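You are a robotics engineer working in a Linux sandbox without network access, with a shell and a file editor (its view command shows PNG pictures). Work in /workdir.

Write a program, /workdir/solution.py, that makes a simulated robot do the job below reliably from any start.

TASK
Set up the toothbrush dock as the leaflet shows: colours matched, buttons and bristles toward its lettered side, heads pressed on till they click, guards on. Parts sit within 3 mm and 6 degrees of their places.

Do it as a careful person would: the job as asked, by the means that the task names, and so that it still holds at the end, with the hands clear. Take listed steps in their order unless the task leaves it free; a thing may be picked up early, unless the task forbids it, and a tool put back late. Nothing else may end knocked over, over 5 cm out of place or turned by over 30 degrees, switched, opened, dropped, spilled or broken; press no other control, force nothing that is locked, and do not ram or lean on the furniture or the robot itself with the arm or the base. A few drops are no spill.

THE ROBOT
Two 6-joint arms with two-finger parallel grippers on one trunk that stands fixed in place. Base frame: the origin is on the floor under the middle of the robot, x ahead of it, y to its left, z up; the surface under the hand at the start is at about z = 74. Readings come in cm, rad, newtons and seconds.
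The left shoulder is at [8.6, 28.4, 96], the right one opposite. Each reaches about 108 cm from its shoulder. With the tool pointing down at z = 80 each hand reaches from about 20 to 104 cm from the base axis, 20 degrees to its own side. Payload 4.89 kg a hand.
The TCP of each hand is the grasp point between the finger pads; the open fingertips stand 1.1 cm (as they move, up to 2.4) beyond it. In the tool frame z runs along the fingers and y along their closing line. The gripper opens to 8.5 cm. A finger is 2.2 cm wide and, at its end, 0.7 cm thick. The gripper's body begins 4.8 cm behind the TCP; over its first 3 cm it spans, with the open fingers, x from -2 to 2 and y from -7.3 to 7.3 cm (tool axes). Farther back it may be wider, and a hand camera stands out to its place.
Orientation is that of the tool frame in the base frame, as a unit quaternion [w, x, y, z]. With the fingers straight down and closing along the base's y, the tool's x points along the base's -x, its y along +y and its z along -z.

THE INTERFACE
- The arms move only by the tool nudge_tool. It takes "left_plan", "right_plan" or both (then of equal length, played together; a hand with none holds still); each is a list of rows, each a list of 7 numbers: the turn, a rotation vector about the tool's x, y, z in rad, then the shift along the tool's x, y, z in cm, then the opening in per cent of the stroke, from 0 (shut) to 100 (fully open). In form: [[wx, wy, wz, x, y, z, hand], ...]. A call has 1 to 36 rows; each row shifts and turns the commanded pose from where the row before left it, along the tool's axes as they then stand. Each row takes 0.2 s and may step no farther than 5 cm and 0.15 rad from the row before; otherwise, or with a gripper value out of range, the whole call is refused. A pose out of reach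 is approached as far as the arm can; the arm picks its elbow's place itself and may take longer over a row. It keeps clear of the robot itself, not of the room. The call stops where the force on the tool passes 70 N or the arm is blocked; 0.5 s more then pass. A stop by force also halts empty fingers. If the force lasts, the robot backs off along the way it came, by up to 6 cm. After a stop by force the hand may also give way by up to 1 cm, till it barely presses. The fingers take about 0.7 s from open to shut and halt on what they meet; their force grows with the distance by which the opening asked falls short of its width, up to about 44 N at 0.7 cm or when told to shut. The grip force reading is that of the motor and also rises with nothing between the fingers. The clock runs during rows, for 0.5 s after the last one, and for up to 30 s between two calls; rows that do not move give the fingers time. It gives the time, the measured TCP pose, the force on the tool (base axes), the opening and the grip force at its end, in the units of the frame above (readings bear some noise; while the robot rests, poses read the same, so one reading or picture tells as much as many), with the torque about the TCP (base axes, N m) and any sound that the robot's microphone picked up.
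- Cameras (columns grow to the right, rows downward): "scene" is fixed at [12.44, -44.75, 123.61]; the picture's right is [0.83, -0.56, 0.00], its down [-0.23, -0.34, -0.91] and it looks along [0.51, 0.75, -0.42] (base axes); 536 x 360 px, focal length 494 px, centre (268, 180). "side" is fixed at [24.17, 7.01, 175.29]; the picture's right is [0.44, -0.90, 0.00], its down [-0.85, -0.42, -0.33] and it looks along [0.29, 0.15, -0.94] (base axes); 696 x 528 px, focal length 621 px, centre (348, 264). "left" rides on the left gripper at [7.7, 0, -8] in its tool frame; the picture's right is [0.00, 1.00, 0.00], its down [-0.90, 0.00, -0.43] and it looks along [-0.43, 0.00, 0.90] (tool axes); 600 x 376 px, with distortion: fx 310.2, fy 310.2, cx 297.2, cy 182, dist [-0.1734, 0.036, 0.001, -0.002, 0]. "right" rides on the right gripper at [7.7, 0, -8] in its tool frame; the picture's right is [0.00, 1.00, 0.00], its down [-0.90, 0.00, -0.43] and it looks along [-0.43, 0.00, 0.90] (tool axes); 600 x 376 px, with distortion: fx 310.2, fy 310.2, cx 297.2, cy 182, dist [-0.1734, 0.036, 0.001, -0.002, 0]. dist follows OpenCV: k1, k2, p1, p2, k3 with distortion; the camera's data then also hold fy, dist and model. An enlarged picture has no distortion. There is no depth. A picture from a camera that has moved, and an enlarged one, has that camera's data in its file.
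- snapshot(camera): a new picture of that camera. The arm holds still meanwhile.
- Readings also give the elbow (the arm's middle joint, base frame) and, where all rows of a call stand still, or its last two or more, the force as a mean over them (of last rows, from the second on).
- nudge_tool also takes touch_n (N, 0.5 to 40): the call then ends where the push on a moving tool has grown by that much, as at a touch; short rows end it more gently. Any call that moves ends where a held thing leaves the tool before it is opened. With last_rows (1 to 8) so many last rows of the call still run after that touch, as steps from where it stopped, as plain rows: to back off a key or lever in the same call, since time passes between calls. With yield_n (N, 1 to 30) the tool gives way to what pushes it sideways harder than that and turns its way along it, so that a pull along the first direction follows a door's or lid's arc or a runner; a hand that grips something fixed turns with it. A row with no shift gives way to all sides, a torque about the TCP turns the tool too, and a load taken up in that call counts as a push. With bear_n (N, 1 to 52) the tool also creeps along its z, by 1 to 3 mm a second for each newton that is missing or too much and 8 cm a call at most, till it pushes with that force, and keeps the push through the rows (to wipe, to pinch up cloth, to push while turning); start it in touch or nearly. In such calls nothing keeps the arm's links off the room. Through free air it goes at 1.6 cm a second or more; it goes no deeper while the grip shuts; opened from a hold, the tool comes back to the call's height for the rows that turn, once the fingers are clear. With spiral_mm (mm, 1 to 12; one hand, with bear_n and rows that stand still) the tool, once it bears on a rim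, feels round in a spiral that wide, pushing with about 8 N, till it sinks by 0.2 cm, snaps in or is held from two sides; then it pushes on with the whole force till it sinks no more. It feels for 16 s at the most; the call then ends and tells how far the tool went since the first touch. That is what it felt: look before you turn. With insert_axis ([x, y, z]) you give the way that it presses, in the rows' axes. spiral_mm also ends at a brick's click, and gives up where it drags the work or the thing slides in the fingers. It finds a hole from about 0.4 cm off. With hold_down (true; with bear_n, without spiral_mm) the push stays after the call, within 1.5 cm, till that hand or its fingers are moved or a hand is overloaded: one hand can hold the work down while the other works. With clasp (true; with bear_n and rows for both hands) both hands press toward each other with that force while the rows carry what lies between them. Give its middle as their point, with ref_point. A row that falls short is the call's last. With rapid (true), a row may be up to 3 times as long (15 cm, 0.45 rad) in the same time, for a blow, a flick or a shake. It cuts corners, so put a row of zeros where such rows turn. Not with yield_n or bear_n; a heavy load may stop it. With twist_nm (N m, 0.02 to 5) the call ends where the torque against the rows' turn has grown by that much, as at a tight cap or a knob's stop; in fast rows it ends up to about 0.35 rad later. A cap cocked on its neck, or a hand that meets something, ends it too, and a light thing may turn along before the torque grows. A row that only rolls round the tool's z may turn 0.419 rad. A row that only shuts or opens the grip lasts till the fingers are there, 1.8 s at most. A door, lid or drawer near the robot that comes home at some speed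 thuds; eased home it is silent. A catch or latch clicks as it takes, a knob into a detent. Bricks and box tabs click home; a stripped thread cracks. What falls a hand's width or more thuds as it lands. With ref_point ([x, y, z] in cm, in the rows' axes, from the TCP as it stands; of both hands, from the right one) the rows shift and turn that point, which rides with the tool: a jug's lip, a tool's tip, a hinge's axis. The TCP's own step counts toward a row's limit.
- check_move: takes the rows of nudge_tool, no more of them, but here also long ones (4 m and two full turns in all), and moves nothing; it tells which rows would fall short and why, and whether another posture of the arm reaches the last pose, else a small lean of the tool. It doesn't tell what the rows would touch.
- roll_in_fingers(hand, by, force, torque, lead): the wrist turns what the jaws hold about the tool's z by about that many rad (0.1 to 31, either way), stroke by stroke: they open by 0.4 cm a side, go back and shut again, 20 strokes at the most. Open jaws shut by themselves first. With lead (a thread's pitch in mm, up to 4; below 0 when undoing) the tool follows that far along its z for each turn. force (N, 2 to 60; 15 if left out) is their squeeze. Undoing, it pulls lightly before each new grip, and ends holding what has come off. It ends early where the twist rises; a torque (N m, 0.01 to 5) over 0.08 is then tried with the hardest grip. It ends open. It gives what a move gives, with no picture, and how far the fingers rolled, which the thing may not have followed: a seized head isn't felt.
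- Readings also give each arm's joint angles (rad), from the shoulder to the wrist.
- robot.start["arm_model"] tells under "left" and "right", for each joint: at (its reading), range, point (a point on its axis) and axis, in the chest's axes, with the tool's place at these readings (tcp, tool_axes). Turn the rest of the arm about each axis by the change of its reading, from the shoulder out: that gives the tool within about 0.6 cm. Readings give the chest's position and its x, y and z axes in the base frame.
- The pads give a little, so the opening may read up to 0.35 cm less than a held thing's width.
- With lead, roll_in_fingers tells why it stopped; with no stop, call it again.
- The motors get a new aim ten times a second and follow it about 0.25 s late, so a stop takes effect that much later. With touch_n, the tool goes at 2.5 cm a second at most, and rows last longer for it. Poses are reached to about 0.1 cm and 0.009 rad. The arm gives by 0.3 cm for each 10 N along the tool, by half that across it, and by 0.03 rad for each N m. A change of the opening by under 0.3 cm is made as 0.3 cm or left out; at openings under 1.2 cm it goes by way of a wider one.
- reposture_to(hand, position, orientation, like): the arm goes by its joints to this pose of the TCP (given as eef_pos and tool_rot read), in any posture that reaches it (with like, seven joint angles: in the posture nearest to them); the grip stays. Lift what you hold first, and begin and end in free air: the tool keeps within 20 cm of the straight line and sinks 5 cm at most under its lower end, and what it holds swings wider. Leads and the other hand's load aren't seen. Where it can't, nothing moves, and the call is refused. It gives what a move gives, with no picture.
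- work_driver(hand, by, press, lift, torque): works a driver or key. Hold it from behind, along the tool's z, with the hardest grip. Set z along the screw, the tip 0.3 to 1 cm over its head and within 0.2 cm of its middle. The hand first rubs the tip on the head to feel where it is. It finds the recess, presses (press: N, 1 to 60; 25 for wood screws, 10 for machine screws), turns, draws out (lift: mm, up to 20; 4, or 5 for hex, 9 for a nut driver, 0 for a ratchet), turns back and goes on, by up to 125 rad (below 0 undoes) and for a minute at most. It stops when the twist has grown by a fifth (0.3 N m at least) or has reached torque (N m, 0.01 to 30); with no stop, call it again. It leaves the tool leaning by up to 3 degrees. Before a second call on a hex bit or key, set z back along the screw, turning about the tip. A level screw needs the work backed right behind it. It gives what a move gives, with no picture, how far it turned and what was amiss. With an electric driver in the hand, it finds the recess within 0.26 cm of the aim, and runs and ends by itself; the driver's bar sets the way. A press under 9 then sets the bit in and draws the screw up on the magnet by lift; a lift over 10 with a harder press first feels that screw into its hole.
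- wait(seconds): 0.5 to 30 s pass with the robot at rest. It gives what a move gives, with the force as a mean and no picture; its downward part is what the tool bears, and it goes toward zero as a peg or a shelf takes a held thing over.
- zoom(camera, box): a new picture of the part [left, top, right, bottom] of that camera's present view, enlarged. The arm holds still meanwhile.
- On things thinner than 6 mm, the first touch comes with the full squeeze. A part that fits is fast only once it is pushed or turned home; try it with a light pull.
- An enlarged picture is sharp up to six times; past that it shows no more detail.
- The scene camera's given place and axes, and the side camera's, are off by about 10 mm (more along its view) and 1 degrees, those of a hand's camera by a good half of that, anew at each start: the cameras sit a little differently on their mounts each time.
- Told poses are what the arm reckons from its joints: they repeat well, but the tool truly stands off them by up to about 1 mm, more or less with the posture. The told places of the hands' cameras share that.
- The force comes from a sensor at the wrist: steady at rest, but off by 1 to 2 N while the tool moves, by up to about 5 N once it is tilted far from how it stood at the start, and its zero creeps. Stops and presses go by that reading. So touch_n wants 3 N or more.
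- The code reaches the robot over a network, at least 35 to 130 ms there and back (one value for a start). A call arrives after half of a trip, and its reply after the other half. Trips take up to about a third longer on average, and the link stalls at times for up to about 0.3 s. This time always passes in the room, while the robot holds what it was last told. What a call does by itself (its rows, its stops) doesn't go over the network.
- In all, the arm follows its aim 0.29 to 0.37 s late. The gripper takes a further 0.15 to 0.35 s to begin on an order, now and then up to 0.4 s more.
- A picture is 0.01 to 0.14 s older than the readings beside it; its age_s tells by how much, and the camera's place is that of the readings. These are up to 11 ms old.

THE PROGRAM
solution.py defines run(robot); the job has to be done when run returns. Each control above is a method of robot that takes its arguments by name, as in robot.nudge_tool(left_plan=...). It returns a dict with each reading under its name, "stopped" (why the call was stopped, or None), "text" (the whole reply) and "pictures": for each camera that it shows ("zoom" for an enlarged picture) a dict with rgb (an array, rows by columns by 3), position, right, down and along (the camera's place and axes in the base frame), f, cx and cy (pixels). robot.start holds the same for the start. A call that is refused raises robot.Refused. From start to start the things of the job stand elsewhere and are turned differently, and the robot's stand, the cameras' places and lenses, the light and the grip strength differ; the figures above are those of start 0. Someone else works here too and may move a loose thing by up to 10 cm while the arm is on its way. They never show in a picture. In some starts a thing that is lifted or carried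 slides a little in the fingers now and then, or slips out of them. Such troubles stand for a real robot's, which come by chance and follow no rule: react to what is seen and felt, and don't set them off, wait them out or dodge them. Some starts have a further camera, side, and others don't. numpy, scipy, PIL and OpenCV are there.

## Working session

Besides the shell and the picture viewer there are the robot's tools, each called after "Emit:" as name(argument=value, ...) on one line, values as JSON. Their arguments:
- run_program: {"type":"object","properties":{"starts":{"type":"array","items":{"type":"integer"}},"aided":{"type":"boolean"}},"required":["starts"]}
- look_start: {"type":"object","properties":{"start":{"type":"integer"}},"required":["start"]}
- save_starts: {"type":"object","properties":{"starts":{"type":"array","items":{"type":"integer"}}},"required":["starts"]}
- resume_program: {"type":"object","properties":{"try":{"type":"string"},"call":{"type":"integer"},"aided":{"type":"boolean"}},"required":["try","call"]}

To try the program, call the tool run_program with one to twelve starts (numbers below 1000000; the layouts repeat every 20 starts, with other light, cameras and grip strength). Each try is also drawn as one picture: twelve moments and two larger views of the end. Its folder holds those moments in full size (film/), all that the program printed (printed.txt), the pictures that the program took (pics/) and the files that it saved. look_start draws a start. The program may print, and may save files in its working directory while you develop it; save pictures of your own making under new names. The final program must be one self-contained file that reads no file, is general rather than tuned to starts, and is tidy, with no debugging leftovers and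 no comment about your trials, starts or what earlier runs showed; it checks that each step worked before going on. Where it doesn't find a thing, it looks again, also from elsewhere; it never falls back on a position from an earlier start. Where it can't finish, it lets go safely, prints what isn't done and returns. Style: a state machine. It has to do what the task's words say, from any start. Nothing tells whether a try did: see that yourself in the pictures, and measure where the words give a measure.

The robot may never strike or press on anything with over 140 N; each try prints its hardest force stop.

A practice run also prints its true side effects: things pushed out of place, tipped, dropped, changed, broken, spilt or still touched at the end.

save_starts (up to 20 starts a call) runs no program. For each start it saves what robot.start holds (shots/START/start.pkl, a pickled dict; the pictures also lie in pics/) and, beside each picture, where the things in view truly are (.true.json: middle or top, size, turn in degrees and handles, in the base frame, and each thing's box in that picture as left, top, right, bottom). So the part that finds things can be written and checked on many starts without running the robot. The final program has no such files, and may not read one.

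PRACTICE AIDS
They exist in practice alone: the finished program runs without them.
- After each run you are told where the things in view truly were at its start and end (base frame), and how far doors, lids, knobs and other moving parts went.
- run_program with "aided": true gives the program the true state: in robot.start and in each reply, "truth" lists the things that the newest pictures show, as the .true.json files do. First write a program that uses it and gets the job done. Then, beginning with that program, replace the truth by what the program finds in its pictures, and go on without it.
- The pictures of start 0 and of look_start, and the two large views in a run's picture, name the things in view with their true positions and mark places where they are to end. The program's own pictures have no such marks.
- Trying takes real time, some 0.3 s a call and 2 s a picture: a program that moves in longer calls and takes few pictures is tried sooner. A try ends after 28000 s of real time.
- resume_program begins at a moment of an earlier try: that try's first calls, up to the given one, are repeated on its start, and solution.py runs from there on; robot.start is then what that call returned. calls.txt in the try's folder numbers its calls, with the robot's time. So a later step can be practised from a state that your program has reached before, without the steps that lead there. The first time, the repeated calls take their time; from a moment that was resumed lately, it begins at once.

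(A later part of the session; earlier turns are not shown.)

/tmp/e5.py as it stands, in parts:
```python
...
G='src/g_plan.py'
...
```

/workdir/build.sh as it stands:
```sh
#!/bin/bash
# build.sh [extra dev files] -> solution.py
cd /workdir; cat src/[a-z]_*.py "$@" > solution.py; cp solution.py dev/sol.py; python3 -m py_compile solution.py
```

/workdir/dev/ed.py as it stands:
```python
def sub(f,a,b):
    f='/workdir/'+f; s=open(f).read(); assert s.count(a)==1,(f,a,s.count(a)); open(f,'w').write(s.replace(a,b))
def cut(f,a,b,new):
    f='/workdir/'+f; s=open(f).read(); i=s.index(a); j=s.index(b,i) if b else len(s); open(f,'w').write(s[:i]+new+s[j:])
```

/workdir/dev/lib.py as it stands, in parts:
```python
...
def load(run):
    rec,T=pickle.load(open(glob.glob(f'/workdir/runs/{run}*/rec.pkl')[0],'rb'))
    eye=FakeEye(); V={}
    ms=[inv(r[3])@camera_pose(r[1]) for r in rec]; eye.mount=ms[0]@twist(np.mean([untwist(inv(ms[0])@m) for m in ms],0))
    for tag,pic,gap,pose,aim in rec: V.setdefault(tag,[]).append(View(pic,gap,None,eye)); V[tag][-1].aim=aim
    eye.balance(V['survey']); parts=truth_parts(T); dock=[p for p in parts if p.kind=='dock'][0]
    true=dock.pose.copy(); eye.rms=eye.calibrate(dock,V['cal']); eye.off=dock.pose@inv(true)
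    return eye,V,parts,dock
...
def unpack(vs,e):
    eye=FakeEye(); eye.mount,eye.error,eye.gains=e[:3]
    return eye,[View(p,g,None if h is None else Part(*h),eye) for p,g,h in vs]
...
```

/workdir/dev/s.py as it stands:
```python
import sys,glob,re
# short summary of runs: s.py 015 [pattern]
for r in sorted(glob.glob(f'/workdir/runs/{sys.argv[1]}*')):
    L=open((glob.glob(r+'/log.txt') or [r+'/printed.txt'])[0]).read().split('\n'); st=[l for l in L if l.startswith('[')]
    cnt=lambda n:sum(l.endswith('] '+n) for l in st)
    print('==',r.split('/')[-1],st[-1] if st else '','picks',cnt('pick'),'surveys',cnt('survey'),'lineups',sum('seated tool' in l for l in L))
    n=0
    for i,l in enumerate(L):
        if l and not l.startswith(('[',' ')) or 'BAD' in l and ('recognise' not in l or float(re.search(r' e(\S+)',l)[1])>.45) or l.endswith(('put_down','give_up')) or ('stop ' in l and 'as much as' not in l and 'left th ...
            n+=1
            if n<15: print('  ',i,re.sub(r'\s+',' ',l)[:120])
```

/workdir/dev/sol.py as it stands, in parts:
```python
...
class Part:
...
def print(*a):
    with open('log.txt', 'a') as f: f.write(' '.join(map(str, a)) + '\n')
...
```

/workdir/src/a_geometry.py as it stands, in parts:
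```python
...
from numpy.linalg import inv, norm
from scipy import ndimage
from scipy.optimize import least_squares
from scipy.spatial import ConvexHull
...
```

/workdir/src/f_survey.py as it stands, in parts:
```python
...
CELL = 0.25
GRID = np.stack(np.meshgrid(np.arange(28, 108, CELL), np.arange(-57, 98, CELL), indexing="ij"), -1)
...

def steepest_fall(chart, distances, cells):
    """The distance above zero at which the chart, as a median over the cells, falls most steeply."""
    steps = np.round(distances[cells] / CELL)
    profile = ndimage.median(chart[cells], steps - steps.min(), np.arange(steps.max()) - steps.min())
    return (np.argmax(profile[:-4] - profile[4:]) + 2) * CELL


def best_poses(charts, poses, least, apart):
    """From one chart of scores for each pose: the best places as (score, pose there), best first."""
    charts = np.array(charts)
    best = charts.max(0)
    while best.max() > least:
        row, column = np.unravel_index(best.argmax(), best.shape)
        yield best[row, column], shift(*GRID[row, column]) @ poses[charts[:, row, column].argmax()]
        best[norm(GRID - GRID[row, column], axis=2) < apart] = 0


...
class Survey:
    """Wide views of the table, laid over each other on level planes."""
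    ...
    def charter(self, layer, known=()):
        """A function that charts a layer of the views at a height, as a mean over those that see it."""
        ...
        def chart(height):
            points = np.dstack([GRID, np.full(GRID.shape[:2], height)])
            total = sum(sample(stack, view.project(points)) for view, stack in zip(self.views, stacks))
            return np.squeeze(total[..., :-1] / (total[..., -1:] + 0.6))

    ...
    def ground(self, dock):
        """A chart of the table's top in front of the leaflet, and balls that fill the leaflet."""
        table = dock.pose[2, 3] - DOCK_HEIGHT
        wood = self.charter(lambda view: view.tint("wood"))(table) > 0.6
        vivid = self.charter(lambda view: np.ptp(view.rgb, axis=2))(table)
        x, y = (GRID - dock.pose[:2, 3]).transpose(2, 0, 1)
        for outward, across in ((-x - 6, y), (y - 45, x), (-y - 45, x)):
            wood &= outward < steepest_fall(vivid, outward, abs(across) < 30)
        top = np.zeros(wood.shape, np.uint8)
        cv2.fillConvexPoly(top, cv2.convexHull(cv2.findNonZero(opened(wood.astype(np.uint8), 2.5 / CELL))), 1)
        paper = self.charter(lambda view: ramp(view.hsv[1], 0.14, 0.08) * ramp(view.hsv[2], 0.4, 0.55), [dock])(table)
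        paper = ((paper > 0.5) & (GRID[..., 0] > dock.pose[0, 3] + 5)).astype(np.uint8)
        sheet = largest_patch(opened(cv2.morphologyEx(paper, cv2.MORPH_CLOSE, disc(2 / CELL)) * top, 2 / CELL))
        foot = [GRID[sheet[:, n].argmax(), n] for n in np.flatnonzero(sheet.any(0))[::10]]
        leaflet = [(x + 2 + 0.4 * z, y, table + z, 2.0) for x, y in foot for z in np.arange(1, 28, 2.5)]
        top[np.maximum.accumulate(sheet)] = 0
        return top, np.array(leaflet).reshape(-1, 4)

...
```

View /workdir/m.png

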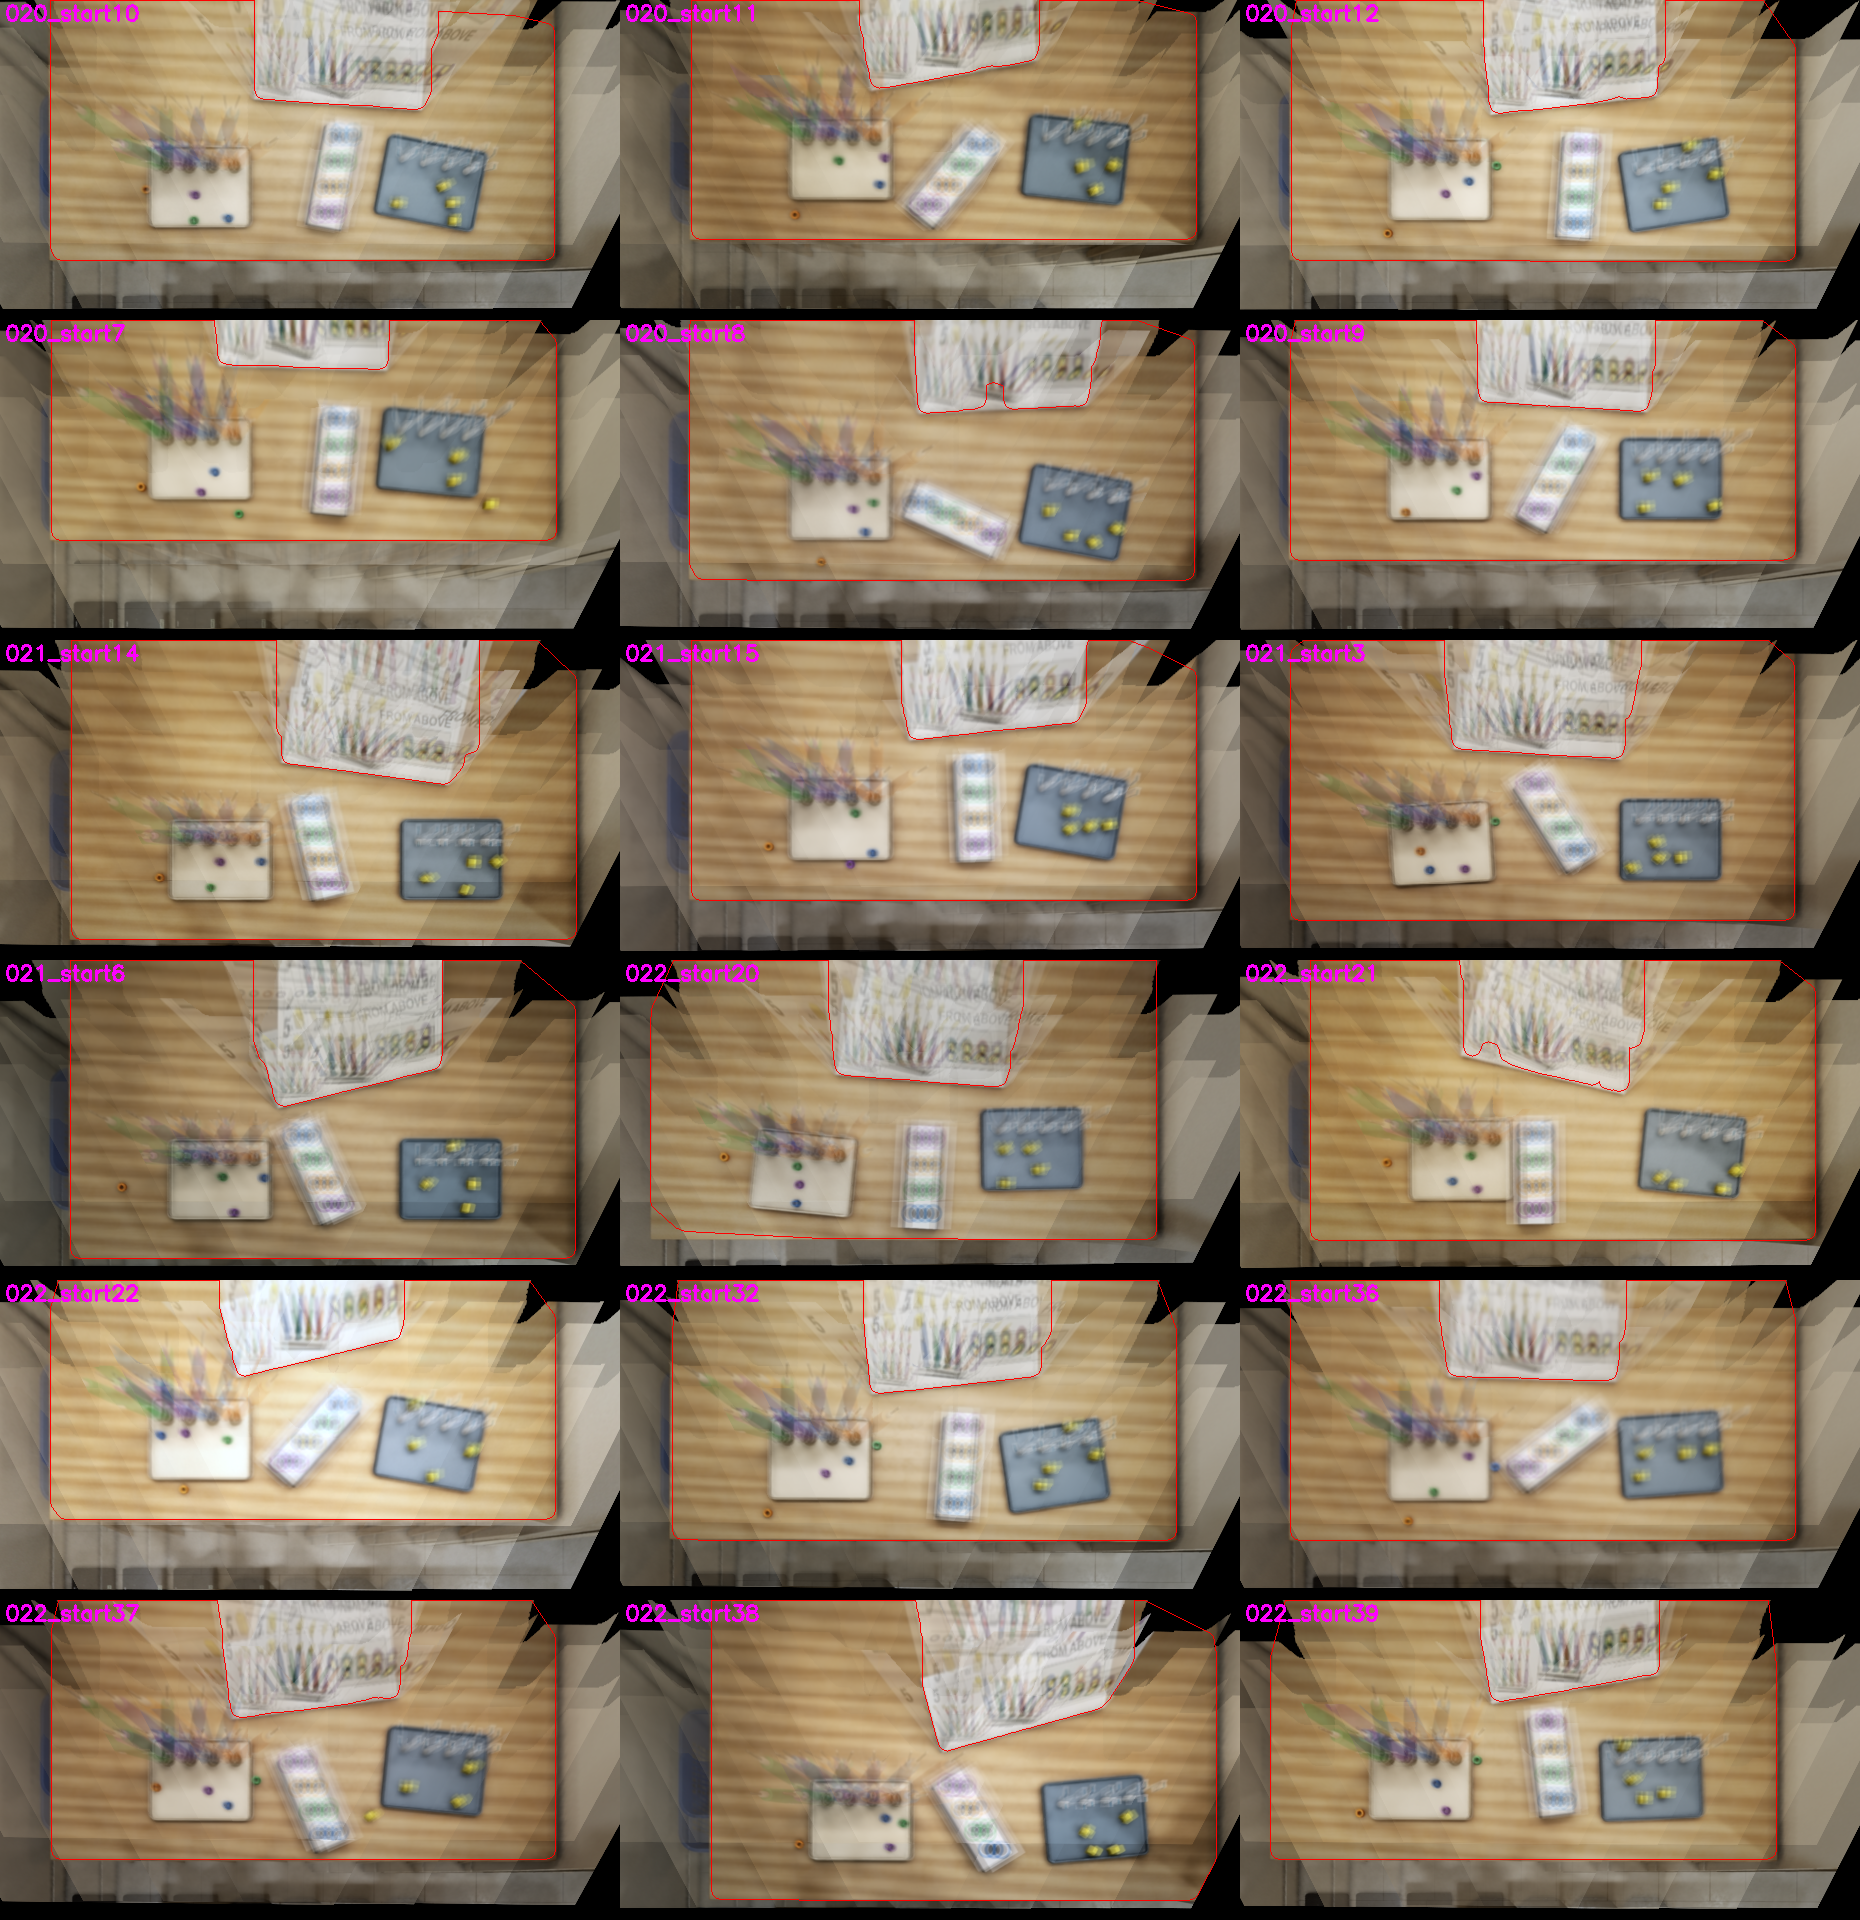

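```bash
cd /workdir; cat > /tmp/e4.py <<'E'
exec(open('/workdir/dev/ed.py').read())
cut('src/f_survey.py','def steepest_fall','def best_poses','''def steepest_fall(chart, distances, cells):
    """The distance above zero at which the chart, as a mean over the cells, falls most steeply."""
    cells = cells & (distances > 0)
    steps = (distances[cells] / CELL).astype(int)
    profile = np.bincount(steps, chart[cells]) / np.maximum(np.bincount(steps), 1)
    return (np.argmax(profile[:-4] - profile[4:]) + 2.5) * CELL


''')
sub('src/a_geometry.py','from scipy import ndimage\n','')
sub('src/f_survey.py','((-x - 6, y), (y - 45, x), (-y - 45, x)):','((-x - 4, y), (y - 42, x), (-y - 42, x)):  # the front edge and the two ends')
sub('src/f_survey.py','abs(across) < 30','abs(across) < 40')
E
python3 /tmp/e4.py; cat > dev/t22.py <<'E'
exec(open('/workdir/dev/lib.py').read())
for r in sorted(glob.glob('/workdir/runs/0[12][0-29]*')):
    out=[]
    for f in sorted(glob.glob(r+'/survey*.pkl'))[:4]:
        vs,e,done=pickle.load(open(f,'rb'))
        st=pickle.load(open(sorted(glob.glob(r+'/s0*.pkl'))[-1],'rb'))
        eye,views=unpack(vs,st['eye']); s=Survey(views); d=Part(*st['dock'])
        top,leaf=s.ground(Part('dock body',None,d.pose)); G=GRID[top>0]; out.append(f"{G[:,0].min():.0f} {G[:,1].min():.0f} {G[:,1].max():.0f}")
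    if out: print(r.split('/')[-1],' | '.join(out))
E
python3 dev/t22.py
```

```text
019_start1 38 -46 80 | 38 -46 80 | 38 -46 80 | 38 -46 80
019_start2 48 -41 85 | 48 -41 85 | 48 -41 85 | 48 -41 85
019_start3 38 -41 85 | 38 -41 85 | 38 -41 85 | 38 -41 85
019_start6 33 -46 80 | 33 -46 80 | 33 -46 80 | 33 -46 80
020_start10 42 -41 85 | 43 -41 85
020_start11 48 -46 80 | 48 -46 80 | 48 -46 80
020_start12 43 -41 85 | 43 -41 85 | 43 -41 86 | 43 -41 85
020_start7 52 -41 85
020_start8 43 -46 80 | 43 -47 80
020_start9 48 -41 86 | 48 -40 86
021_start14 33 -46 80 | 33 -46 80 | 33 -46 80 | 33 -46 80
021_start15 43 -46 80 | 43 -46 80 | 43 -46 80 | 43 -46 80
021_start3 38 -41 85 | 38 -41 85 | 38 -41 85 | 38 -41 85
021_start6 33 -46 80 | 33 -46 80 | 33 -46 80 | 33 -46 81
022_start20 38 -36 90
022_start21 32 -46 81
022_start22 48 -41 85
022_start32 43 -40 86 | 43 -40 86 | 43 -41 86 | 43 -40 86
022_start36 42 -41 86
022_start37 43 -41 85 | 43 -42 85 | 43 -41 85 | 43 -41 85
022_start38 33 -51 75
022_start39 43 -36 90
```

```bash
cd /workdir; cat > /tmp/e5.py <<'E'
exec(open('/workdir/dev/ed.py').read())
sub('src/f_survey.py','''        vivid = self.charter(lambda view: np.ptp(view.rgb, axis=2))(table)
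''','''        seen = self.charter(lambda view: np.float32(1))(table)
        vivid = self.charter(lambda view: np.ptp(view.rgb, axis=2))(table) / np.maximum(seen, 0.5)
''')
sub('src/f_survey.py','abs(across) < 40)','(abs(across) < 40) & (seen > 0.5))')
E
python3 /tmp/e5.py; python3 dev/t22.py; timeout 550 python3 dev/t5.py no 5 18 1 14 | tail -20
```

```text
019_start1 38 -46 80 | 38 -46 80 | 38 -46 80 | 38 -46 80
019_start2 48 -41 85 | 48 -41 85 | 48 -41 85 | 48 -41 85
019_start3 38 -41 85 | 38 -41 85 | 38 -41 85 | 38 -41 85
019_start6 33 -46 80 | 33 -46 80 | 33 -46 80 | 33 -46 80
020_start10 42 -41 85 | 43 -41 85
020_start11 48 -46 80 | 48 -46 80 | 48 -46 80
020_start12 43 -41 85 | 43 -41 85 | 43 -41 86 | 43 -41 85
020_start7 52 -41 85
020_start8 43 -46 80 | 43 -47 80
020_start9 48 -41 86 | 48 -40 86
021_start14 33 -46 80 | 33 -46 80 | 33 -46 80 | 33 -46 80
021_start15 43 -46 80 | 43 -46 80 | 43 -46 80 | 43 -46 80
021_start3 38 -41 85 | 38 -41 85 | 38 -41 85 | 38 -41 85
021_start6 33 -46 80 | 33 -46 80 | 33 -46 80 | 33 -46 81
022_start20 38 -36 90
022_start21 38 -46 81
022_start22 48 -41 85
022_start32 43 -40 86 | 43 -40 86 | 43 -42 86 | 43 -40 86
022_start36 42 -41 86
022_start37 43 -41 85 | 43 -42 85 | 43 -41 85 | 43 -41 85
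022_start38 33 -51 75
022_start39 43 -36 90Traceback (most recent call last):
  File "/workdir/dev/t5.py", line 38, in <module>
    g=b.best_grasp()
  File "<string>", line 1291, in best_grasp
  File "<string>", line 1080, in grasps
  File "<string>", line 1035, in awkwardness
  File "<string>", line 303, in clearance
TypeError: unsupported operand type(s) for +: 'NoneType' and 'int'
```

```bash
cd /workdir; sed -n 1,60p dev/t5.py | cut -c1-220
```

```text
exec(open('/workdir/dev/lib.py').read())
import json
def layout(s):
    th={}
    for f in glob.glob(f'/workdir/shots/{s}/pics/*.true.json'):
        for t in json.load(open(f))['things']: th[(t['name'],tuple(t['centre']))]=t
    parts=truth_parts(th.values())
    heads=sorted([p for p in parts if p.kind=='head'],key=lambda p:-p.pose[1,3])
    parts.append(heads[-1].at(frame(heads[-1].pose[:3,3]-heads[-2].pose[:3,3])@heads[-1].pose)); parts[-1].tilt=0
    return parts
drop=sys.argv[1]=='drop'
for s in map(int,sys.argv[2:]) if len(sys.argv)>2 else range(20):
    rng=np.random.default_rng(s); parts=layout(s); b=Bench(); b.dock=[p for p in parts if p.kind=='dock'][0]; D=b.dock.pose[:3,3]; b.cabinet=D[0]+21; at=shift(63,-5,108)@turn('z',180)@DOWN
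    b.leaflet=np.array([(D[0]+22+.4*z,D[1]+y,74+z,2) for y in range(-18,19,3) for z in np.arange(1,28,2.5)])
    free=(GRID[...,0]>D[0]-12)&(GRID[...,0]<D[0]+21)&(GRID[...,1]>D[1]-50)&(GRID[...,1]<D[1]+60)
    for k in ('handle','head'):
        c=np.mean([p.middle for p in parts if p.kind==k],0)-(6,0,0); free&=~(abs(GRID-c[:2])<(10,12)).all(2)
    b.bare=cv2.distanceTransform(free.astype('u1'),cv2.DIST_L2,5)*CELL
    b.roughness=lambda p:(lambda q:np.zeros(len(q)))
    for p in parts:
        if p.kind!='dock': b.guess(p)
    out=[];t=time.time()
    for kind in STEPS:
        mine=[p for p in parts if p.kind==kind]
        for p in mine:
            if p.tilt: p.pose=shift(*p.centre)@turn('z',heading(p.pose))@turn('yx'[s%2],90)@shift(z=-1.17); p.pose[2,3]+=74.6-p.floor
            b.add(p,[])
        b.guesses[kind,None]=[]
        if drop:
            p=mine[rng.integers(4)]; del b.loose[p]; B=b.space(p).balls; o=p.middle
            while True:
                att=turn('z',rng.uniform(0,360))@turn('y',rng.choice([90,90,180]) if kind=='guard' else 90)@turn('z',90*rng.integers(4))
                q=p.at(att); at=o[:2]+rng.uniform(0,1)*(D-o)[:2]+rng.normal(0,5,2); q=p.at(frame([*at-q.middle[:2],74-q.floor])@att); Q=balls_of(kind,q.pose)
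                if (norm(Q[:,None,:3]-B[:,:3],axis=2)-Q[:,3:]-B[:,3]).min()>0 and at[0]>D[0]-13: break
            b.loose[q]=[]
        for i in range(8):
            if not b.loose: break
            g=b.best_grasp()
            if not g: q=list(b.loose)[0]; out.append(f'NONE{kind}{placed(inv(b.dock.pose),q.middle).round()}{len(grasps(q,b.space(q),b.roughness(q),[]))}'); break
            safe=74+(25 if kind in ('head','guard') else 21); up=shift(z=g.rise)@g.tool
            st=route(shift(55,15,106)@turn('z',180)@DOWN,up,g.gap,b.space(g.part),safe+2.4,None)
            if not st: out.append('[NOWAY to]')
            held=g.part.at(inv(g.tool)@g.part.pose); del b.loose[g.part]
            goal=b.best_goal(b.socket_goals(g.part),held,g.gap) or b.best_goal(b.rest_goals(g.part),held,g.gap); lean=np.degrees(np.arcsin(-g.tool[2,0]))
            if g.cost>3 or abs(lean)>1: out.append(f"{kind[:2]}{g.cost:.0f}"+(f"/L{lean:.0f}" if abs(lean)>1 else '')+('' if goal.socket else '>up' if goal.part.upright else '>lie'))
            st=route(up,shift(z=HOVER)@goal.part.pose@inv(held.pose),g.gap-1.5,b.space(),safe+max(2.4,g.tool[2,3]-g.part.floor),balls_of(kind,held.pose))
            if not st: out.append('[NOWAY carry]')
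            if goal.socket: b.settle((kind,goal.socket))
            else: b.loose[goal.part.at(shift(z=74-goal.part.floor)@goal.part.pose)]=[]
        if b.loose: out.append('FAIL'); b.loose={}; b.done|={(kind,c) for c in COLOURS}
    print(s,' '.join(out),round(time.time()-t),flush=True)
```

```bash
cd /workdir; sed -i 's/b.cabinet=D\[0\]+21;/b.cabinet=D[0]+21; b.wall={5:-51,18:-51,0:-36,19:-36,1:-46,14:-46,8:-46,11:-46,15:-46,6:-46}.get(s,-41);/' dev/t5.py; timeout 550 python3 dev/t5.py no | tail -20
```

```text
0 ha2/L-5 gu2/L-5 gu2/L-5 25
1 ha2/L-5 25
2 ha2/L-5 gu2/L-5 24
3 ha2/L5 gu1/L-5 25
4 ha1/L-5 gu1/L5 22
5 ha2/L5 he3/L-10 he32/L30>up gu2/L-10 gu4/L10 23
6 ha1/L-5 25
7 ha2/L-5 he2/L5 he2/L10 gu3/L-5 24
8 ha1/L-5 gu1/L-5 gu1/L-5 25
9 ha2/L-5 24
10 ha2/L-5 gu2/L-5 25
11 ha2/L-5 he3/L10 25
12 ha2/L-5 gu1/L-5 26
13 ha2/L-5 gu38/L-55>up 30
14 ha1/L-5 25
15 ha1/L-5 23
16 ha2/L-5 22
17 ha2/L-5 gu58/L-10>lie gu35/L35>up 30
18 ha2/L-5 24
19 ha2/L-5 gu1/L-5 gu3/L-10 23
```

```bash
cd /workdir; ./build.sh dev/debug.py; rm -rf src_v3; cp -r src src_v3
```

```text
(no output)
```

Emit:
run_program(starts=[32,16,19,23,24,25,26,27,28,29,30,31], aided=true)

```text
start 32: the simulator could not run this start; take another

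start 16: the program ran to its end; ended at 1405 s after 552 calls; force stops 0; side effects: none; picture: runs/023_start16/film.png
truly, at the start (base frame, cm): toothbrush dock middle [65.5, 18.8, 75.8], turned 127.0 degrees; blue toothbrush handle middle [67.8, 44.7, 82.7], turned -90.0 degrees; blue marker ring middle [61.1, 33.9, 74.4], turned -161.0 degrees; bristle guard middle [63.8, -2.3, 75.7], turned 133.0 degrees; green toothbrush handle middle [67.8, 55.9, 82.7], turned -90.0 degrees; green marker ring middle [54.8, 48.9, 75.0], turned -146.0 degrees; bristle guard middle [58.3, -1.3, 75.7], turned -168.0 degrees; orange toothbrush handle middle [67.8, 39.1, 82.7], turned -90.0 degrees; orange marker ring middle [47.6, 55.5, 74.4], turned -12.0 degrees; bristle guard middle [64.6, -18.5, 75.7], turned -21.0 degrees; purple toothbrush handle middle [67.8, 50.3, 82.7], turned -90.0 degrees; purple marker ring middle [63.5, 40.2, 75.0], turned -160.0 degrees; bristle guard middle [63.8, -12.2, 75.7], turned -84.0 degrees; brush head middle [67.7, -1.1, 78.4], turned -86.0 degrees; brush head middle [68.1, -6.5, 78.4], turned -86.0 degrees; brush head middle [68.5, -11.8, 78.4], turned -86.0 degrees
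truly, at the end (base frame, cm): toothbrush dock middle [65.5, 18.8, 75.8], turned 127.0 degrees; blue toothbrush handle middle [70.9, 11.7, 83.3], turned 126.0 degrees; blue marker ring middle [70.9, 11.7, 89.1], turned -79.0 degrees; bristle guard middle [67.6, 16.7, 96.2], turned 127.0 degrees; green toothbrush handle middle [67.4, 16.4, 83.3], turned 127.0 degrees; green marker ring middle [67.3, 16.4, 89.1], turned -154.0 degrees; bristle guard middle [71.2, 11.9, 96.1], turned 127.0 degrees; orange toothbrush handle middle [63.7, 21.2, 83.3], turned 128.0 degrees; orange marker ring middle [63.7, 21.2, 89.1], turned -21.0 degrees; bristle guard middle [64.0, 21.5, 96.2], turned -53.0 degrees; purple toothbrush handle middle [60.1, 26.0, 83.3], turned 127.0 degrees; purple marker ring middle [60.1, 26.0, 89.1], turned -168.0 degrees; bristle guard middle [60.4, 26.2, 96.2], turned -53.0 degrees; brush head middle [71.1, 11.8, 93.3], turned 128.0 degrees; brush head middle [60.2, 26.1, 93.3], turned 127.0 degrees; brush head middle [63.8, 21.3, 93.3], turned 127.0 degrees

start 19: the program ran to its end; ended at 2252 s after 849 calls; force stops 0; side effects: none; picture: runs/023_start19/film.png
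truly, at the start (base frame, cm): toothbrush dock middle [66.3, 20.4, 75.8], turned 7.0 degrees; blue toothbrush handle middle [67.8, 49.7, 82.7], turned -90.0 degrees; blue marker ring middle [61.5, 48.5, 75.0], turned 9.0 degrees; bristle guard middle [59.2, -7.0, 75.7], turned 3.0 degrees; green toothbrush handle middle [67.8, 60.9, 82.7], turned -90.0 degrees; green marker ring middle [67.6, 38.7, 74.4], turned 47.0 degrees; bristle guard middle [57.8, -1.9, 75.7], turned -87.0 degrees; orange toothbrush handle middle [67.8, 44.1, 82.7], turned -90.0 degrees; orange marker ring middle [54.3, 67.8, 74.4], turned 42.0 degrees; bristle guard middle [70.6, 3.3, 75.7], turned -99.0 degrees; purple toothbrush handle middle [67.8, 55.3, 82.7], turned -90.0 degrees; purple marker ring middle [54.9, 46.1, 75.0], turned 150.0 degrees; bristle guard middle [62.5, 0.9, 75.7], turned -138.0 degrees; brush head middle [66.9, 3.9, 78.4], turned -87.0 degrees; brush head middle [67.1, -1.5, 78.4], turned -87.0 degrees; brush head middle [67.4, -6.9, 78.4], turned -87.0 degrees
truly, at the end (base frame, cm): toothbrush dock middle [66.3, 20.4, 75.8], turned 7.0 degrees; blue toothbrush handle middle [57.3, 19.3, 83.3], turned 6.0 degrees; blue marker ring middle [57.4, 19.3, 89.1], turned -14.0 degrees; bristle guard middle [75.2, 21.2, 96.2], turned 7.0 degrees; green toothbrush handle middle [63.4, 19.9, 83.3], turned 4.0 degrees; green marker ring middle [63.4, 19.9, 89.1], turned -51.0 degrees; bristle guard middle [57.4, 18.9, 96.1], turned -172.0 degrees; orange toothbrush handle middle [69.2, 20.7, 83.3], turned 8.0 degrees; orange marker ring middle [69.3, 20.7, 89.1], turned -26.0 degrees; bristle guard middle [63.5, 19.5, 96.2], turned -172.0 degrees; purple toothbrush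 handle middle [75.2, 21.6, 83.3], turned 7.0 degrees; purple marker ring middle [75.2, 21.6, 89.1], turned 142.0 degrees; bristle guard middle [69.3, 20.3, 96.2], turned -172.0 degrees; brush head middle [75.2, 21.4, 93.3], turned 8.0 degrees; brush head middle [69.2, 20.5, 93.3], turned 7.0 degrees; brush head middle [57.4, 19.1, 93.3], turned 7.0 degrees

start 23: the program ran to its end; ended at 1540 s after 559 calls; force stops 0; side effects: none; picture: runs/023_start23/film.png
truly, at the start (base frame, cm): toothbrush dock middle [62.3, 19.3, 75.8], turned 33.0 degrees; blue toothbrush handle middle [62.2, 44.7, 82.7], turned -87.0 degrees; blue marker ring middle [50.4, 50.1, 75.0], turned -9.0 degrees; bristle guard middle [56.9, -5.1, 75.7], turned 117.0 degrees; green toothbrush handle middle [61.5, 55.9, 82.7], turned -87.0 degrees; green marker ring middle [62.4, 33.9, 74.4], turned 134.0 degrees; bristle guard middle [50.8, 0.6, 75.7], turned 119.0 degrees; orange toothbrush handle middle [62.5, 39.2, 82.7], turned -87.0 degrees; orange marker ring middle [54.9, 52.3, 75.0], turned -46.0 degrees; bristle guard middle [53.1, -11.3, 75.7], turned -84.0 degrees; purple toothbrush handle middle [61.9, 50.3, 82.7], turned -87.0 degrees; purple marker ring middle [50.6, 41.4, 75.0], turned -163.0 degrees; bristle guard middle [53.0, -6.1, 75.7], turned 142.0 degrees; brush head middle [62.1, -1.4, 78.4], turned -90.0 degrees; brush head middle [62.1, -6.8, 78.4], turned -90.0 degrees; brush head middle [62.1, -12.2, 78.4], turned -90.0 degrees
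truly, at the end (base frame, cm): toothbrush dock middle [62.3, 19.3, 75.8], turned 33.0 degrees; blue toothbrush handle middle [54.7, 14.5, 83.3], turned 33.0 degrees; blue marker ring middle [54.8, 14.4, 89.1], turned -36.0 degrees; bristle guard middle [65.1, 20.7, 96.1], turned 32.0 degrees; green toothbrush handle middle [59.7, 17.7, 83.3], turned 32.0 degrees; green marker ring middle [59.7, 17.6, 89.1], turned -149.0 degrees; bristle guard middle [54.9, 14.1, 96.2], turned 34.0 degrees; orange toothbrush handle middle [64.9, 20.9, 83.3], turned 31.0 degrees; orange marker ring middle [64.9, 20.9, 89.1], turned -75.0 degrees; bristle guard middle [70.2, 23.8, 96.2], turned 33.0 degrees; purple toothbrush handle middle [69.9, 24.1, 83.3], turned 32.0 degrees; purple marker ring middle [69.9, 24.1, 89.1], turned -161.0 degrees; bristle guard middle [60.0, 17.4, 96.2], turned 32.0 degrees; brush head middle [70.0, 24.0, 93.3], turned 33.0 degrees; brush head middle [59.8, 17.5, 93.3], turned 33.0 degrees; brush head middle [65.0, 20.7, 93.3], turned 32.0 degrees

start 24: the program ran to its end; ended at 1548 s after 565 calls; force stops 0; side effects: none; picture: runs/023_start24/film.png
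truly, at the start (base frame, cm): toothbrush dock middle [70.9, 24.0, 75.8], turned -170.0 degrees; blue toothbrush handle middle [77.8, 49.7, 82.7], turned -90.0 degrees; blue marker ring middle [65.6, 49.4, 75.0], turned 35.0 degrees; bristle guard middle [80.6, -11.3, 75.7], turned -20.0 degrees; green toothbrush handle middle [77.8, 60.9, 82.7], turned -90.0 degrees; green marker ring middle [64.6, 45.8, 75.0], turned 1.0 degrees; bristle guard middle [70.2, -3.4, 75.7], turned -122.0 degrees; orange toothbrush handle middle [77.8, 44.1, 82.7], turned -90.0 degrees; orange marker ring middle [60.0, 67.6, 74.4], turned -178.0 degrees; bristle guard middle [70.9, -15.1, 75.7], turned 76.0 degrees; purple toothbrush handle middle [77.8, 55.3, 82.7], turned -90.0 degrees; purple marker ring middle [73.8, 55.6, 75.0], turned -176.0 degrees; bristle guard middle [66.8, -16.0, 75.7], turned -13.0 degrees; brush head middle [74.5, 3.0, 78.4], turned -81.0 degrees; brush head middle [75.4, -2.4, 78.4], turned -81.0 degrees; brush head middle [76.2, -7.7, 78.4], turned -81.0 degrees
truly, at the end (base frame, cm): toothbrush dock middle [70.9, 24.0, 75.8], turned -170.0 degrees; blue toothbrush handle middle [79.8, 25.6, 83.3], turned -170.0 degrees; blue marker ring middle [79.8, 25.6, 89.1], turned 0.0 degrees; bristle guard middle [73.8, 25.0, 96.2], turned 10.0 degrees; green toothbrush handle middle [73.9, 24.5, 83.3], turned -170.0 degrees; green marker ring middle [73.9, 24.5, 89.1], turned 11.0 degrees; bristle guard middle [62.0, 22.8, 96.1], turned -170.0 degrees; orange toothbrush handle middle [68.0, 23.5, 83.3], turned -171.0 degrees; orange marker ring middle [68.0, 23.5, 89.1], turned 177.0 degrees; bristle guard middle [67.9, 23.9, 96.2], turned 10.0 degrees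; purple toothbrush handle middle [62.1, 22.5, 83.3], turned -170.0 degrees; purple marker ring middle [62.1, 22.5, 89.1], turned 179.0 degrees; bristle guard middle [79.8, 26.0, 96.2], turned 11.0 degrees; brush head middle [68.0, 23.8, 93.3], turned -170.0 degrees; brush head middle [62.0, 22.7, 93.3], turned -170.0 degrees; brush head middle [79.8, 25.8, 93.3], turned -170.0 degrees

start 25: the program ran to its end; ended at 2452 s after 1003 calls; force stops 0; side effects: none; picture: runs/023_start25/film.png
truly, at the start (base frame, cm): toothbrush dock middle [69.3, 8.8, 75.8], turned 37.0 degrees; blue toothbrush handle middle [70.2, 33.3, 82.7], turned -95.0 degrees; blue marker ring middle [65.1, 32.2, 75.0], turned 172.0 degrees; bristle guard middle [67.5, -15.2, 75.7], turned -171.0 degrees; green toothbrush handle middle [71.1, 44.5, 82.7], turned -95.0 degrees; green marker ring middle [64.6, 37.0, 75.0], turned -83.0 degrees; bristle guard middle [66.8, -10.5, 75.7], turned -71.0 degrees; orange toothbrush handle middle [69.8, 27.7, 82.7], turned -95.0 degrees; orange marker ring middle [62.1, 46.4, 75.0], turned -180.0 degrees; bristle guard middle [69.5, -29.1, 75.7], turned 35.0 degrees; purple toothbrush handle middle [70.7, 38.9, 82.7], turned -95.0 degrees; purple marker ring middle [62.2, 27.0, 75.0], turned -118.0 degrees; bristle guard middle [60.6, -20.8, 75.7], turned -28.0 degrees; brush head middle [72.0, -11.5, 78.4], turned -86.0 degrees; brush head middle [72.4, -16.8, 78.4], turned -86.0 degrees; brush head middle [72.7, -22.2, 78.4], turned -86.0 degrees
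truly, at the end (base frame, cm): toothbrush dock middle [69.3, 8.8, 75.8], turned 37.0 degrees; blue toothbrush handle middle [62.2, 3.4, 83.3], turned 36.0 degrees; blue marker ring middle [62.3, 3.3, 89.1], turned 148.0 degrees; bristle guard middle [62.4, 3.1, 96.2], turned -143.0 degrees; green toothbrush handle middle [66.9, 7.0, 83.3], turned 36.0 degrees; green marker ring middle [66.9, 7.0, 89.1], turned -137.0 degrees; bristle guard middle [72.0, 10.3, 96.1], turned 37.0 degrees; orange toothbrush handle middle [71.7, 10.6, 83.3], turned 37.0 degrees; orange marker ring middle [71.8, 10.6, 89.1], turned -128.0 degrees; bristle guard middle [67.2, 6.6, 96.2], turned 37.0 degrees; purple toothbrush handle middle [76.4, 14.3, 83.3], turned 36.0 degrees; purple marker ring middle [76.4, 14.3, 89.1], turned -35.0 degrees; bristle guard middle [18.0, 4.3, 5.5], turned 26.0 degrees; brush head middle [76.6, 14.2, 93.3], turned 37.0 degrees; brush head middle [62.3, 3.2, 93.3], turned 37.0 degrees; brush head middle [67.0, 6.8, 93.3], turned 37.0 degrees

start 26: the simulator could not run this start; take another

start 27: the program ran to its end; ended at 1482 s after 580 calls; force stops 0; side effects: none; picture: runs/023_start27/film.png
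truly, at the start (base frame, cm): toothbrush dock middle [71.3, 14.8, 75.8], turned 174.0 degrees; blue toothbrush handle middle [77.8, 44.7, 82.7], turned -90.0 degrees; blue marker ring middle [69.4, 43.9, 75.0], turned -23.0 degrees; bristle guard middle [75.7, 1.2, 75.7], turned -64.0 degrees; green toothbrush handle middle [77.8, 55.9, 82.7], turned -90.0 degrees; green marker ring middle [59.2, 38.2, 74.4], turned 83.0 degrees; bristle guard middle [72.5, -14.9, 75.7], turned 149.0 degrees; orange toothbrush handle middle [77.8, 39.1, 82.7], turned -90.0 degrees; orange marker ring middle [65.9, 62.5, 74.4], turned -164.0 degrees; bristle guard middle [66.7, -14.3, 75.7], turned 1.0 degrees; purple toothbrush handle middle [77.8, 50.3, 82.7], turned -90.0 degrees; purple marker ring middle [64.4, 47.3, 75.0], turned -75.0 degrees; bristle guard middle [61.3, -23.7, 75.1], turned 176.0 degrees; brush head middle [79.3, -1.6, 78.4], turned -96.0 degrees; brush head middle [78.8, -6.9, 78.4], turned -96.0 degrees; brush head middle [78.3, -12.3, 78.4], turned -96.0 degrees
truly, at the end (base frame, cm): toothbrush dock middle [71.3, 14.8, 75.8], turned 174.0 degrees; blue toothbrush handle middle [80.3, 14.0, 83.3], turned 174.0 degrees; blue marker ring middle [80.2, 14.0, 89.1], turned -29.0 degrees; bristle guard middle [62.4, 15.9, 96.2], turned 174.0 degrees; green toothbrush handle middle [74.3, 14.5, 83.3], turned 174.0 degrees; green marker ring middle [74.4, 14.4, 89.1], turned 76.0 degrees; bristle guard middle [68.4, 15.5, 96.2], turned 175.0 degrees; orange toothbrush handle middle [68.3, 15.1, 83.3], turned 174.0 degrees; orange marker ring middle [68.3, 15.1, 89.1], turned 85.0 degrees; bristle guard middle [80.3, 14.3, 96.2], turned -6.0 degrees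; purple toothbrush handle middle [62.3, 15.6, 83.3], turned 173.0 degrees; purple marker ring middle [62.3, 15.6, 89.1], turned -81.0 degrees; bristle guard middle [74.4, 14.9, 96.1], turned 175.0 degrees; brush head middle [62.4, 15.8, 93.3], turned 175.0 degrees; brush head middle [68.3, 15.3, 93.3], turned 174.0 degrees; brush head middle [74.3, 14.7, 93.3], turned 175.0 degrees

start 28: the program ran to its end; ended at 1702 s after 644 calls; force stops 0; side effects: none; picture: runs/023_start28/film.png
truly, at the start (base frame, cm): toothbrush dock middle [57.3, 14.3, 75.8], turned -114.0 degrees; blue toothbrush handle middle [67.8, 39.7, 82.7], turned -90.0 degrees; blue marker ring middle [54.6, 36.2, 75.0], turned 115.0 degrees; bristle guard middle [53.4, -13.7, 75.7], turned -3.0 degrees; green toothbrush handle middle [67.8, 50.9, 82.7], turned -90.0 degrees; green marker ring middle [61.7, 34.2, 75.0], turned 51.0 degrees; bristle guard middle [55.2, -24.8, 75.7], turned 135.0 degrees; orange toothbrush handle middle [67.8, 34.1, 82.7], turned -90.0 degrees; orange marker ring middle [47.2, 47.4, 74.4], turned 0.0 degrees; bristle guard middle [59.5, -8.3, 75.7], turned 92.0 degrees; purple toothbrush handle middle [67.8, 45.3, 82.7], turned -90.0 degrees; purple marker ring middle [60.1, 39.1, 75.0], turned 59.0 degrees; bristle guard middle [52.0, -19.3, 75.7], turned -57.0 degrees; brush head middle [65.2, -8.4, 78.4], turned -101.0 degrees; brush head middle [64.2, -13.7, 78.4], turned -101.0 degrees; brush head middle [63.2, -19.0, 78.4], turned -101.0 degrees
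truly, at the end (base frame, cm): toothbrush dock middle [57.3, 14.3, 75.8], turned -114.0 degrees; blue toothbrush handle middle [61.0, 22.6, 83.3], turned -115.0 degrees; blue marker ring middle [61.1, 22.6, 89.1], turned 105.0 degrees; bristle guard middle [58.2, 17.1, 96.2], turned 65.0 degrees; green toothbrush handle middle [58.6, 17.0, 83.3], turned -115.0 degrees; green marker ring middle [58.6, 17.0, 89.1], turned 72.0 degrees; bristle guard middle [55.8, 11.7, 96.2], turned -114.0 degrees; orange toothbrush handle middle [56.0, 11.6, 83.3], turned -114.0 degrees; orange marker ring middle [56.1, 11.5, 89.1], turned -79.0 degrees; bristle guard middle [53.3, 6.2, 96.2], turned 66.0 degrees; purple toothbrush handle middle [53.7, 6.0, 83.3], turned -114.0 degrees; purple marker ring middle [53.7, 6.0, 89.1], turned 20.0 degrees; bristle guard middle [60.7, 22.7, 96.2], turned 66.0 degrees; brush head middle [53.5, 6.1, 93.3], turned -114.0 degrees; brush head middle [58.4, 17.1, 93.3], turned -115.0 degrees; brush head middle [60.8, 22.7, 93.3], turned -114.0 degrees

start 29: the simulator could not run this start; take another

start 30: the program ran to its end; ended at 1680 s after 660 calls; force stops 0; side effects: none; picture: runs/023_start30/film.png
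truly, at the start (base frame, cm): toothbrush dock middle [63.1, 14.8, 75.8], turned 169.0 degrees; blue toothbrush handle middle [66.1, 44.7, 82.7], turned -90.0 degrees; blue marker ring middle [53.2, 40.5, 75.0], turned -7.0 degrees; bristle guard middle [52.4, -14.8, 75.7], turned -94.0 degrees; green toothbrush handle middle [66.1, 55.9, 82.7], turned -90.0 degrees; green marker ring middle [52.7, 49.0, 75.0], turned -153.0 degrees; bristle guard middle [60.7, -12.1, 75.7], turned 26.0 degrees; orange toothbrush handle middle [66.1, 39.1, 82.7], turned -90.0 degrees; orange marker ring middle [60.4, 61.0, 74.4], turned -73.0 degrees; bristle guard middle [56.6, -14.3, 75.7], turned -3.0 degrees; purple toothbrush handle middle [66.1, 50.3, 82.7], turned -90.0 degrees; purple marker ring middle [58.9, 48.6, 75.0], turned -19.0 degrees; bristle guard middle [56.6, -0.8, 75.7], turned -17.0 degrees; brush head middle [67.6, -2.5, 78.4], turned -101.0 degrees; brush head middle [66.5, -7.8, 78.4], turned -101.0 degrees; brush head middle [65.5, -13.1, 78.4], turned -101.0 degrees
truly, at the end (base frame, cm): toothbrush dock middle [63.1, 14.8, 75.8], turned 169.0 degrees; blue toothbrush handle middle [72.0, 13.1, 83.3], turned 169.0 degrees; blue marker ring middle [72.0, 13.1, 89.1], turned 24.0 degrees; bristle guard middle [54.3, 16.9, 96.1], turned 169.0 degrees; green toothbrush handle middle [66.0, 14.2, 83.3], turned 170.0 degrees; green marker ring middle [66.1, 14.3, 89.1], turned -163.0 degrees; bristle guard middle [66.1, 14.6, 96.2], turned -11.0 degrees; orange toothbrush handle middle [60.2, 15.3, 83.3], turned 169.0 degrees; orange marker ring middle [60.2, 15.3, 89.1], turned -174.0 degrees; bristle guard middle [72.0, 13.4, 96.2], turned -11.0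 degrees; purple toothbrush handle middle [54.2, 16.5, 83.3], turned 168.0 degrees; purple marker ring middle [54.2, 16.5, 89.1], turned -14.0 degrees; bristle guard middle [60.2, 15.8, 96.2], turned -11.0 degrees; brush head middle [54.2, 16.7, 93.3], turned 170.0 degrees; brush head middle [66.1, 14.4, 93.3], turned 170.0 degrees; brush head middle [72.0, 13.3, 93.3], turned 169.0 degrees

start 31: the simulator could not run this start; take another
```

```bash
cd /workdir; ls -d runs/023*; free -m; df -h /workdir /tmp | tail -2; du -sh runs; python3 dev/s.py 023
```

```text
runs/023_start16
runs/023_start19
runs/023_start23
runs/023_start24
runs/023_start25
runs/023_start26
runs/023_start27
runs/023_start28
runs/023_start29
runs/023_start30
runs/023_start31
runs/023_start32
               total        used        free      shared  buff/cache   available
Mem:            3984         352        3661          13         187        3631
Swap:              0           0           0
/dev/vda        252G   14G   69G  17% /
/dev/vda        252G   14G   69G  17% /
12G	runs
== 023_start16 [551 t1401 cpu280] finish picks 16 surveys 1 lineups 16
== 023_start19 [848 t2248 cpu376] finish picks 26 surveys 3 lineups 18
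   52 pick: stopped in row 5 (left hand): the held thing left the tool; the commanded pose is now the measured one
   368 pick: stopped in row 8 (left hand): the held thing left the tool; the commanded pose is now the measured one
   408 [692 t1796 cpu336] put_down
   421 [714 t1855 cpu341] put_down
   433 [734 t1911 cpu349] put_down
   446 [756 t1977 cpu355] put_down
   458 [777 t2039 cpu363] put_down
   471 [802 t2117 cpu368] put_down
== 023_start23 [558 t1536 cpu251] finish picks 16 surveys 1 lineups 16
== 023_start24 [564 t1544 cpu251] finish picks 16 surveys 1 lineups 16
   365  #124 review head [79.79 25.64 89.35] y100.1 t0.0 d[ 0.07 0.02 -0.07] e0.39 ev62 BAD | T[ 0.01 -0.07 0.16] y-260 t0
   380 Not done: the handle at the orange socket is not in its place.
== 023_start25 [1002 t2447 cpu361] finish picks 17 surveys 18 lineups 15
   247 [399 t1147 cpu230] put_down
   286 carry: stopped in row 15 (left hand): the held thing left the tool; the commanded pose is now the measured one
   359 take_stock: no guard is found
   367 take_stock: no guard is found
   375 take_stock: no guard is found
   383 take_stock: no guard is found
   391 take_stock: no guard is found
   399 take_stock: no guard is found
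   407 take_stock: no guard is found
   415 take_stock: no guard is found
   423 take_stock: no guard is found
   431 take_stock: no guard is found
   439 take_stock: no guard is found
   447 take_stock: no guard is found
== 023_start26 [18 t24 cpu1] calibrate picks 0 surveys 1 lineups 0
== 023_start27 [579 t1479 cpu276] finish picks 17 surveys 1 lineups 17
== 023_start28 [643 t1699 cpu284] finish picks 18 surveys 2 lineups 16
   84 carry: stopped in row 11 (left hand): the held thing left the tool; the commanded pose is now the measured one
   107 [207 t658 cpu212] put_down
== 023_start29 [33 t72 cpu13] take_stock picks 0 surveys 1 lineups 0
== 023_start30 [659 t1676 cpu289] finish picks 20 surveys 3 lineups 16
   98  #34 approach blue ring [52.9 40.49 74.51] y-0.0 t0.9 d[-0.26 -0.05 0. ] e0.04 ev-41 BAD | T[7.69 0.01 0.1 ] y-100 t0
   99 approach: the blue ring is not where it was
   119 carry: stopped in row 12 (left hand): the held thing left the tool; the commanded pose is now the measured one
   407  #136 review purple ring [54.27 16.52 88.62] y79.5 t0.0 d[-0.02 0.04 0. ] e0.41 ev31 BAD | T[-0.07 -0.02 0.08] y-104 t0
== 023_start31 [18 t26 cpu1] calibrate picks 0 surveys 1 lineups 0
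== 023_start32 [18 t24 cpu1] calibrate picks 0 surveys 1 lineups 0
```

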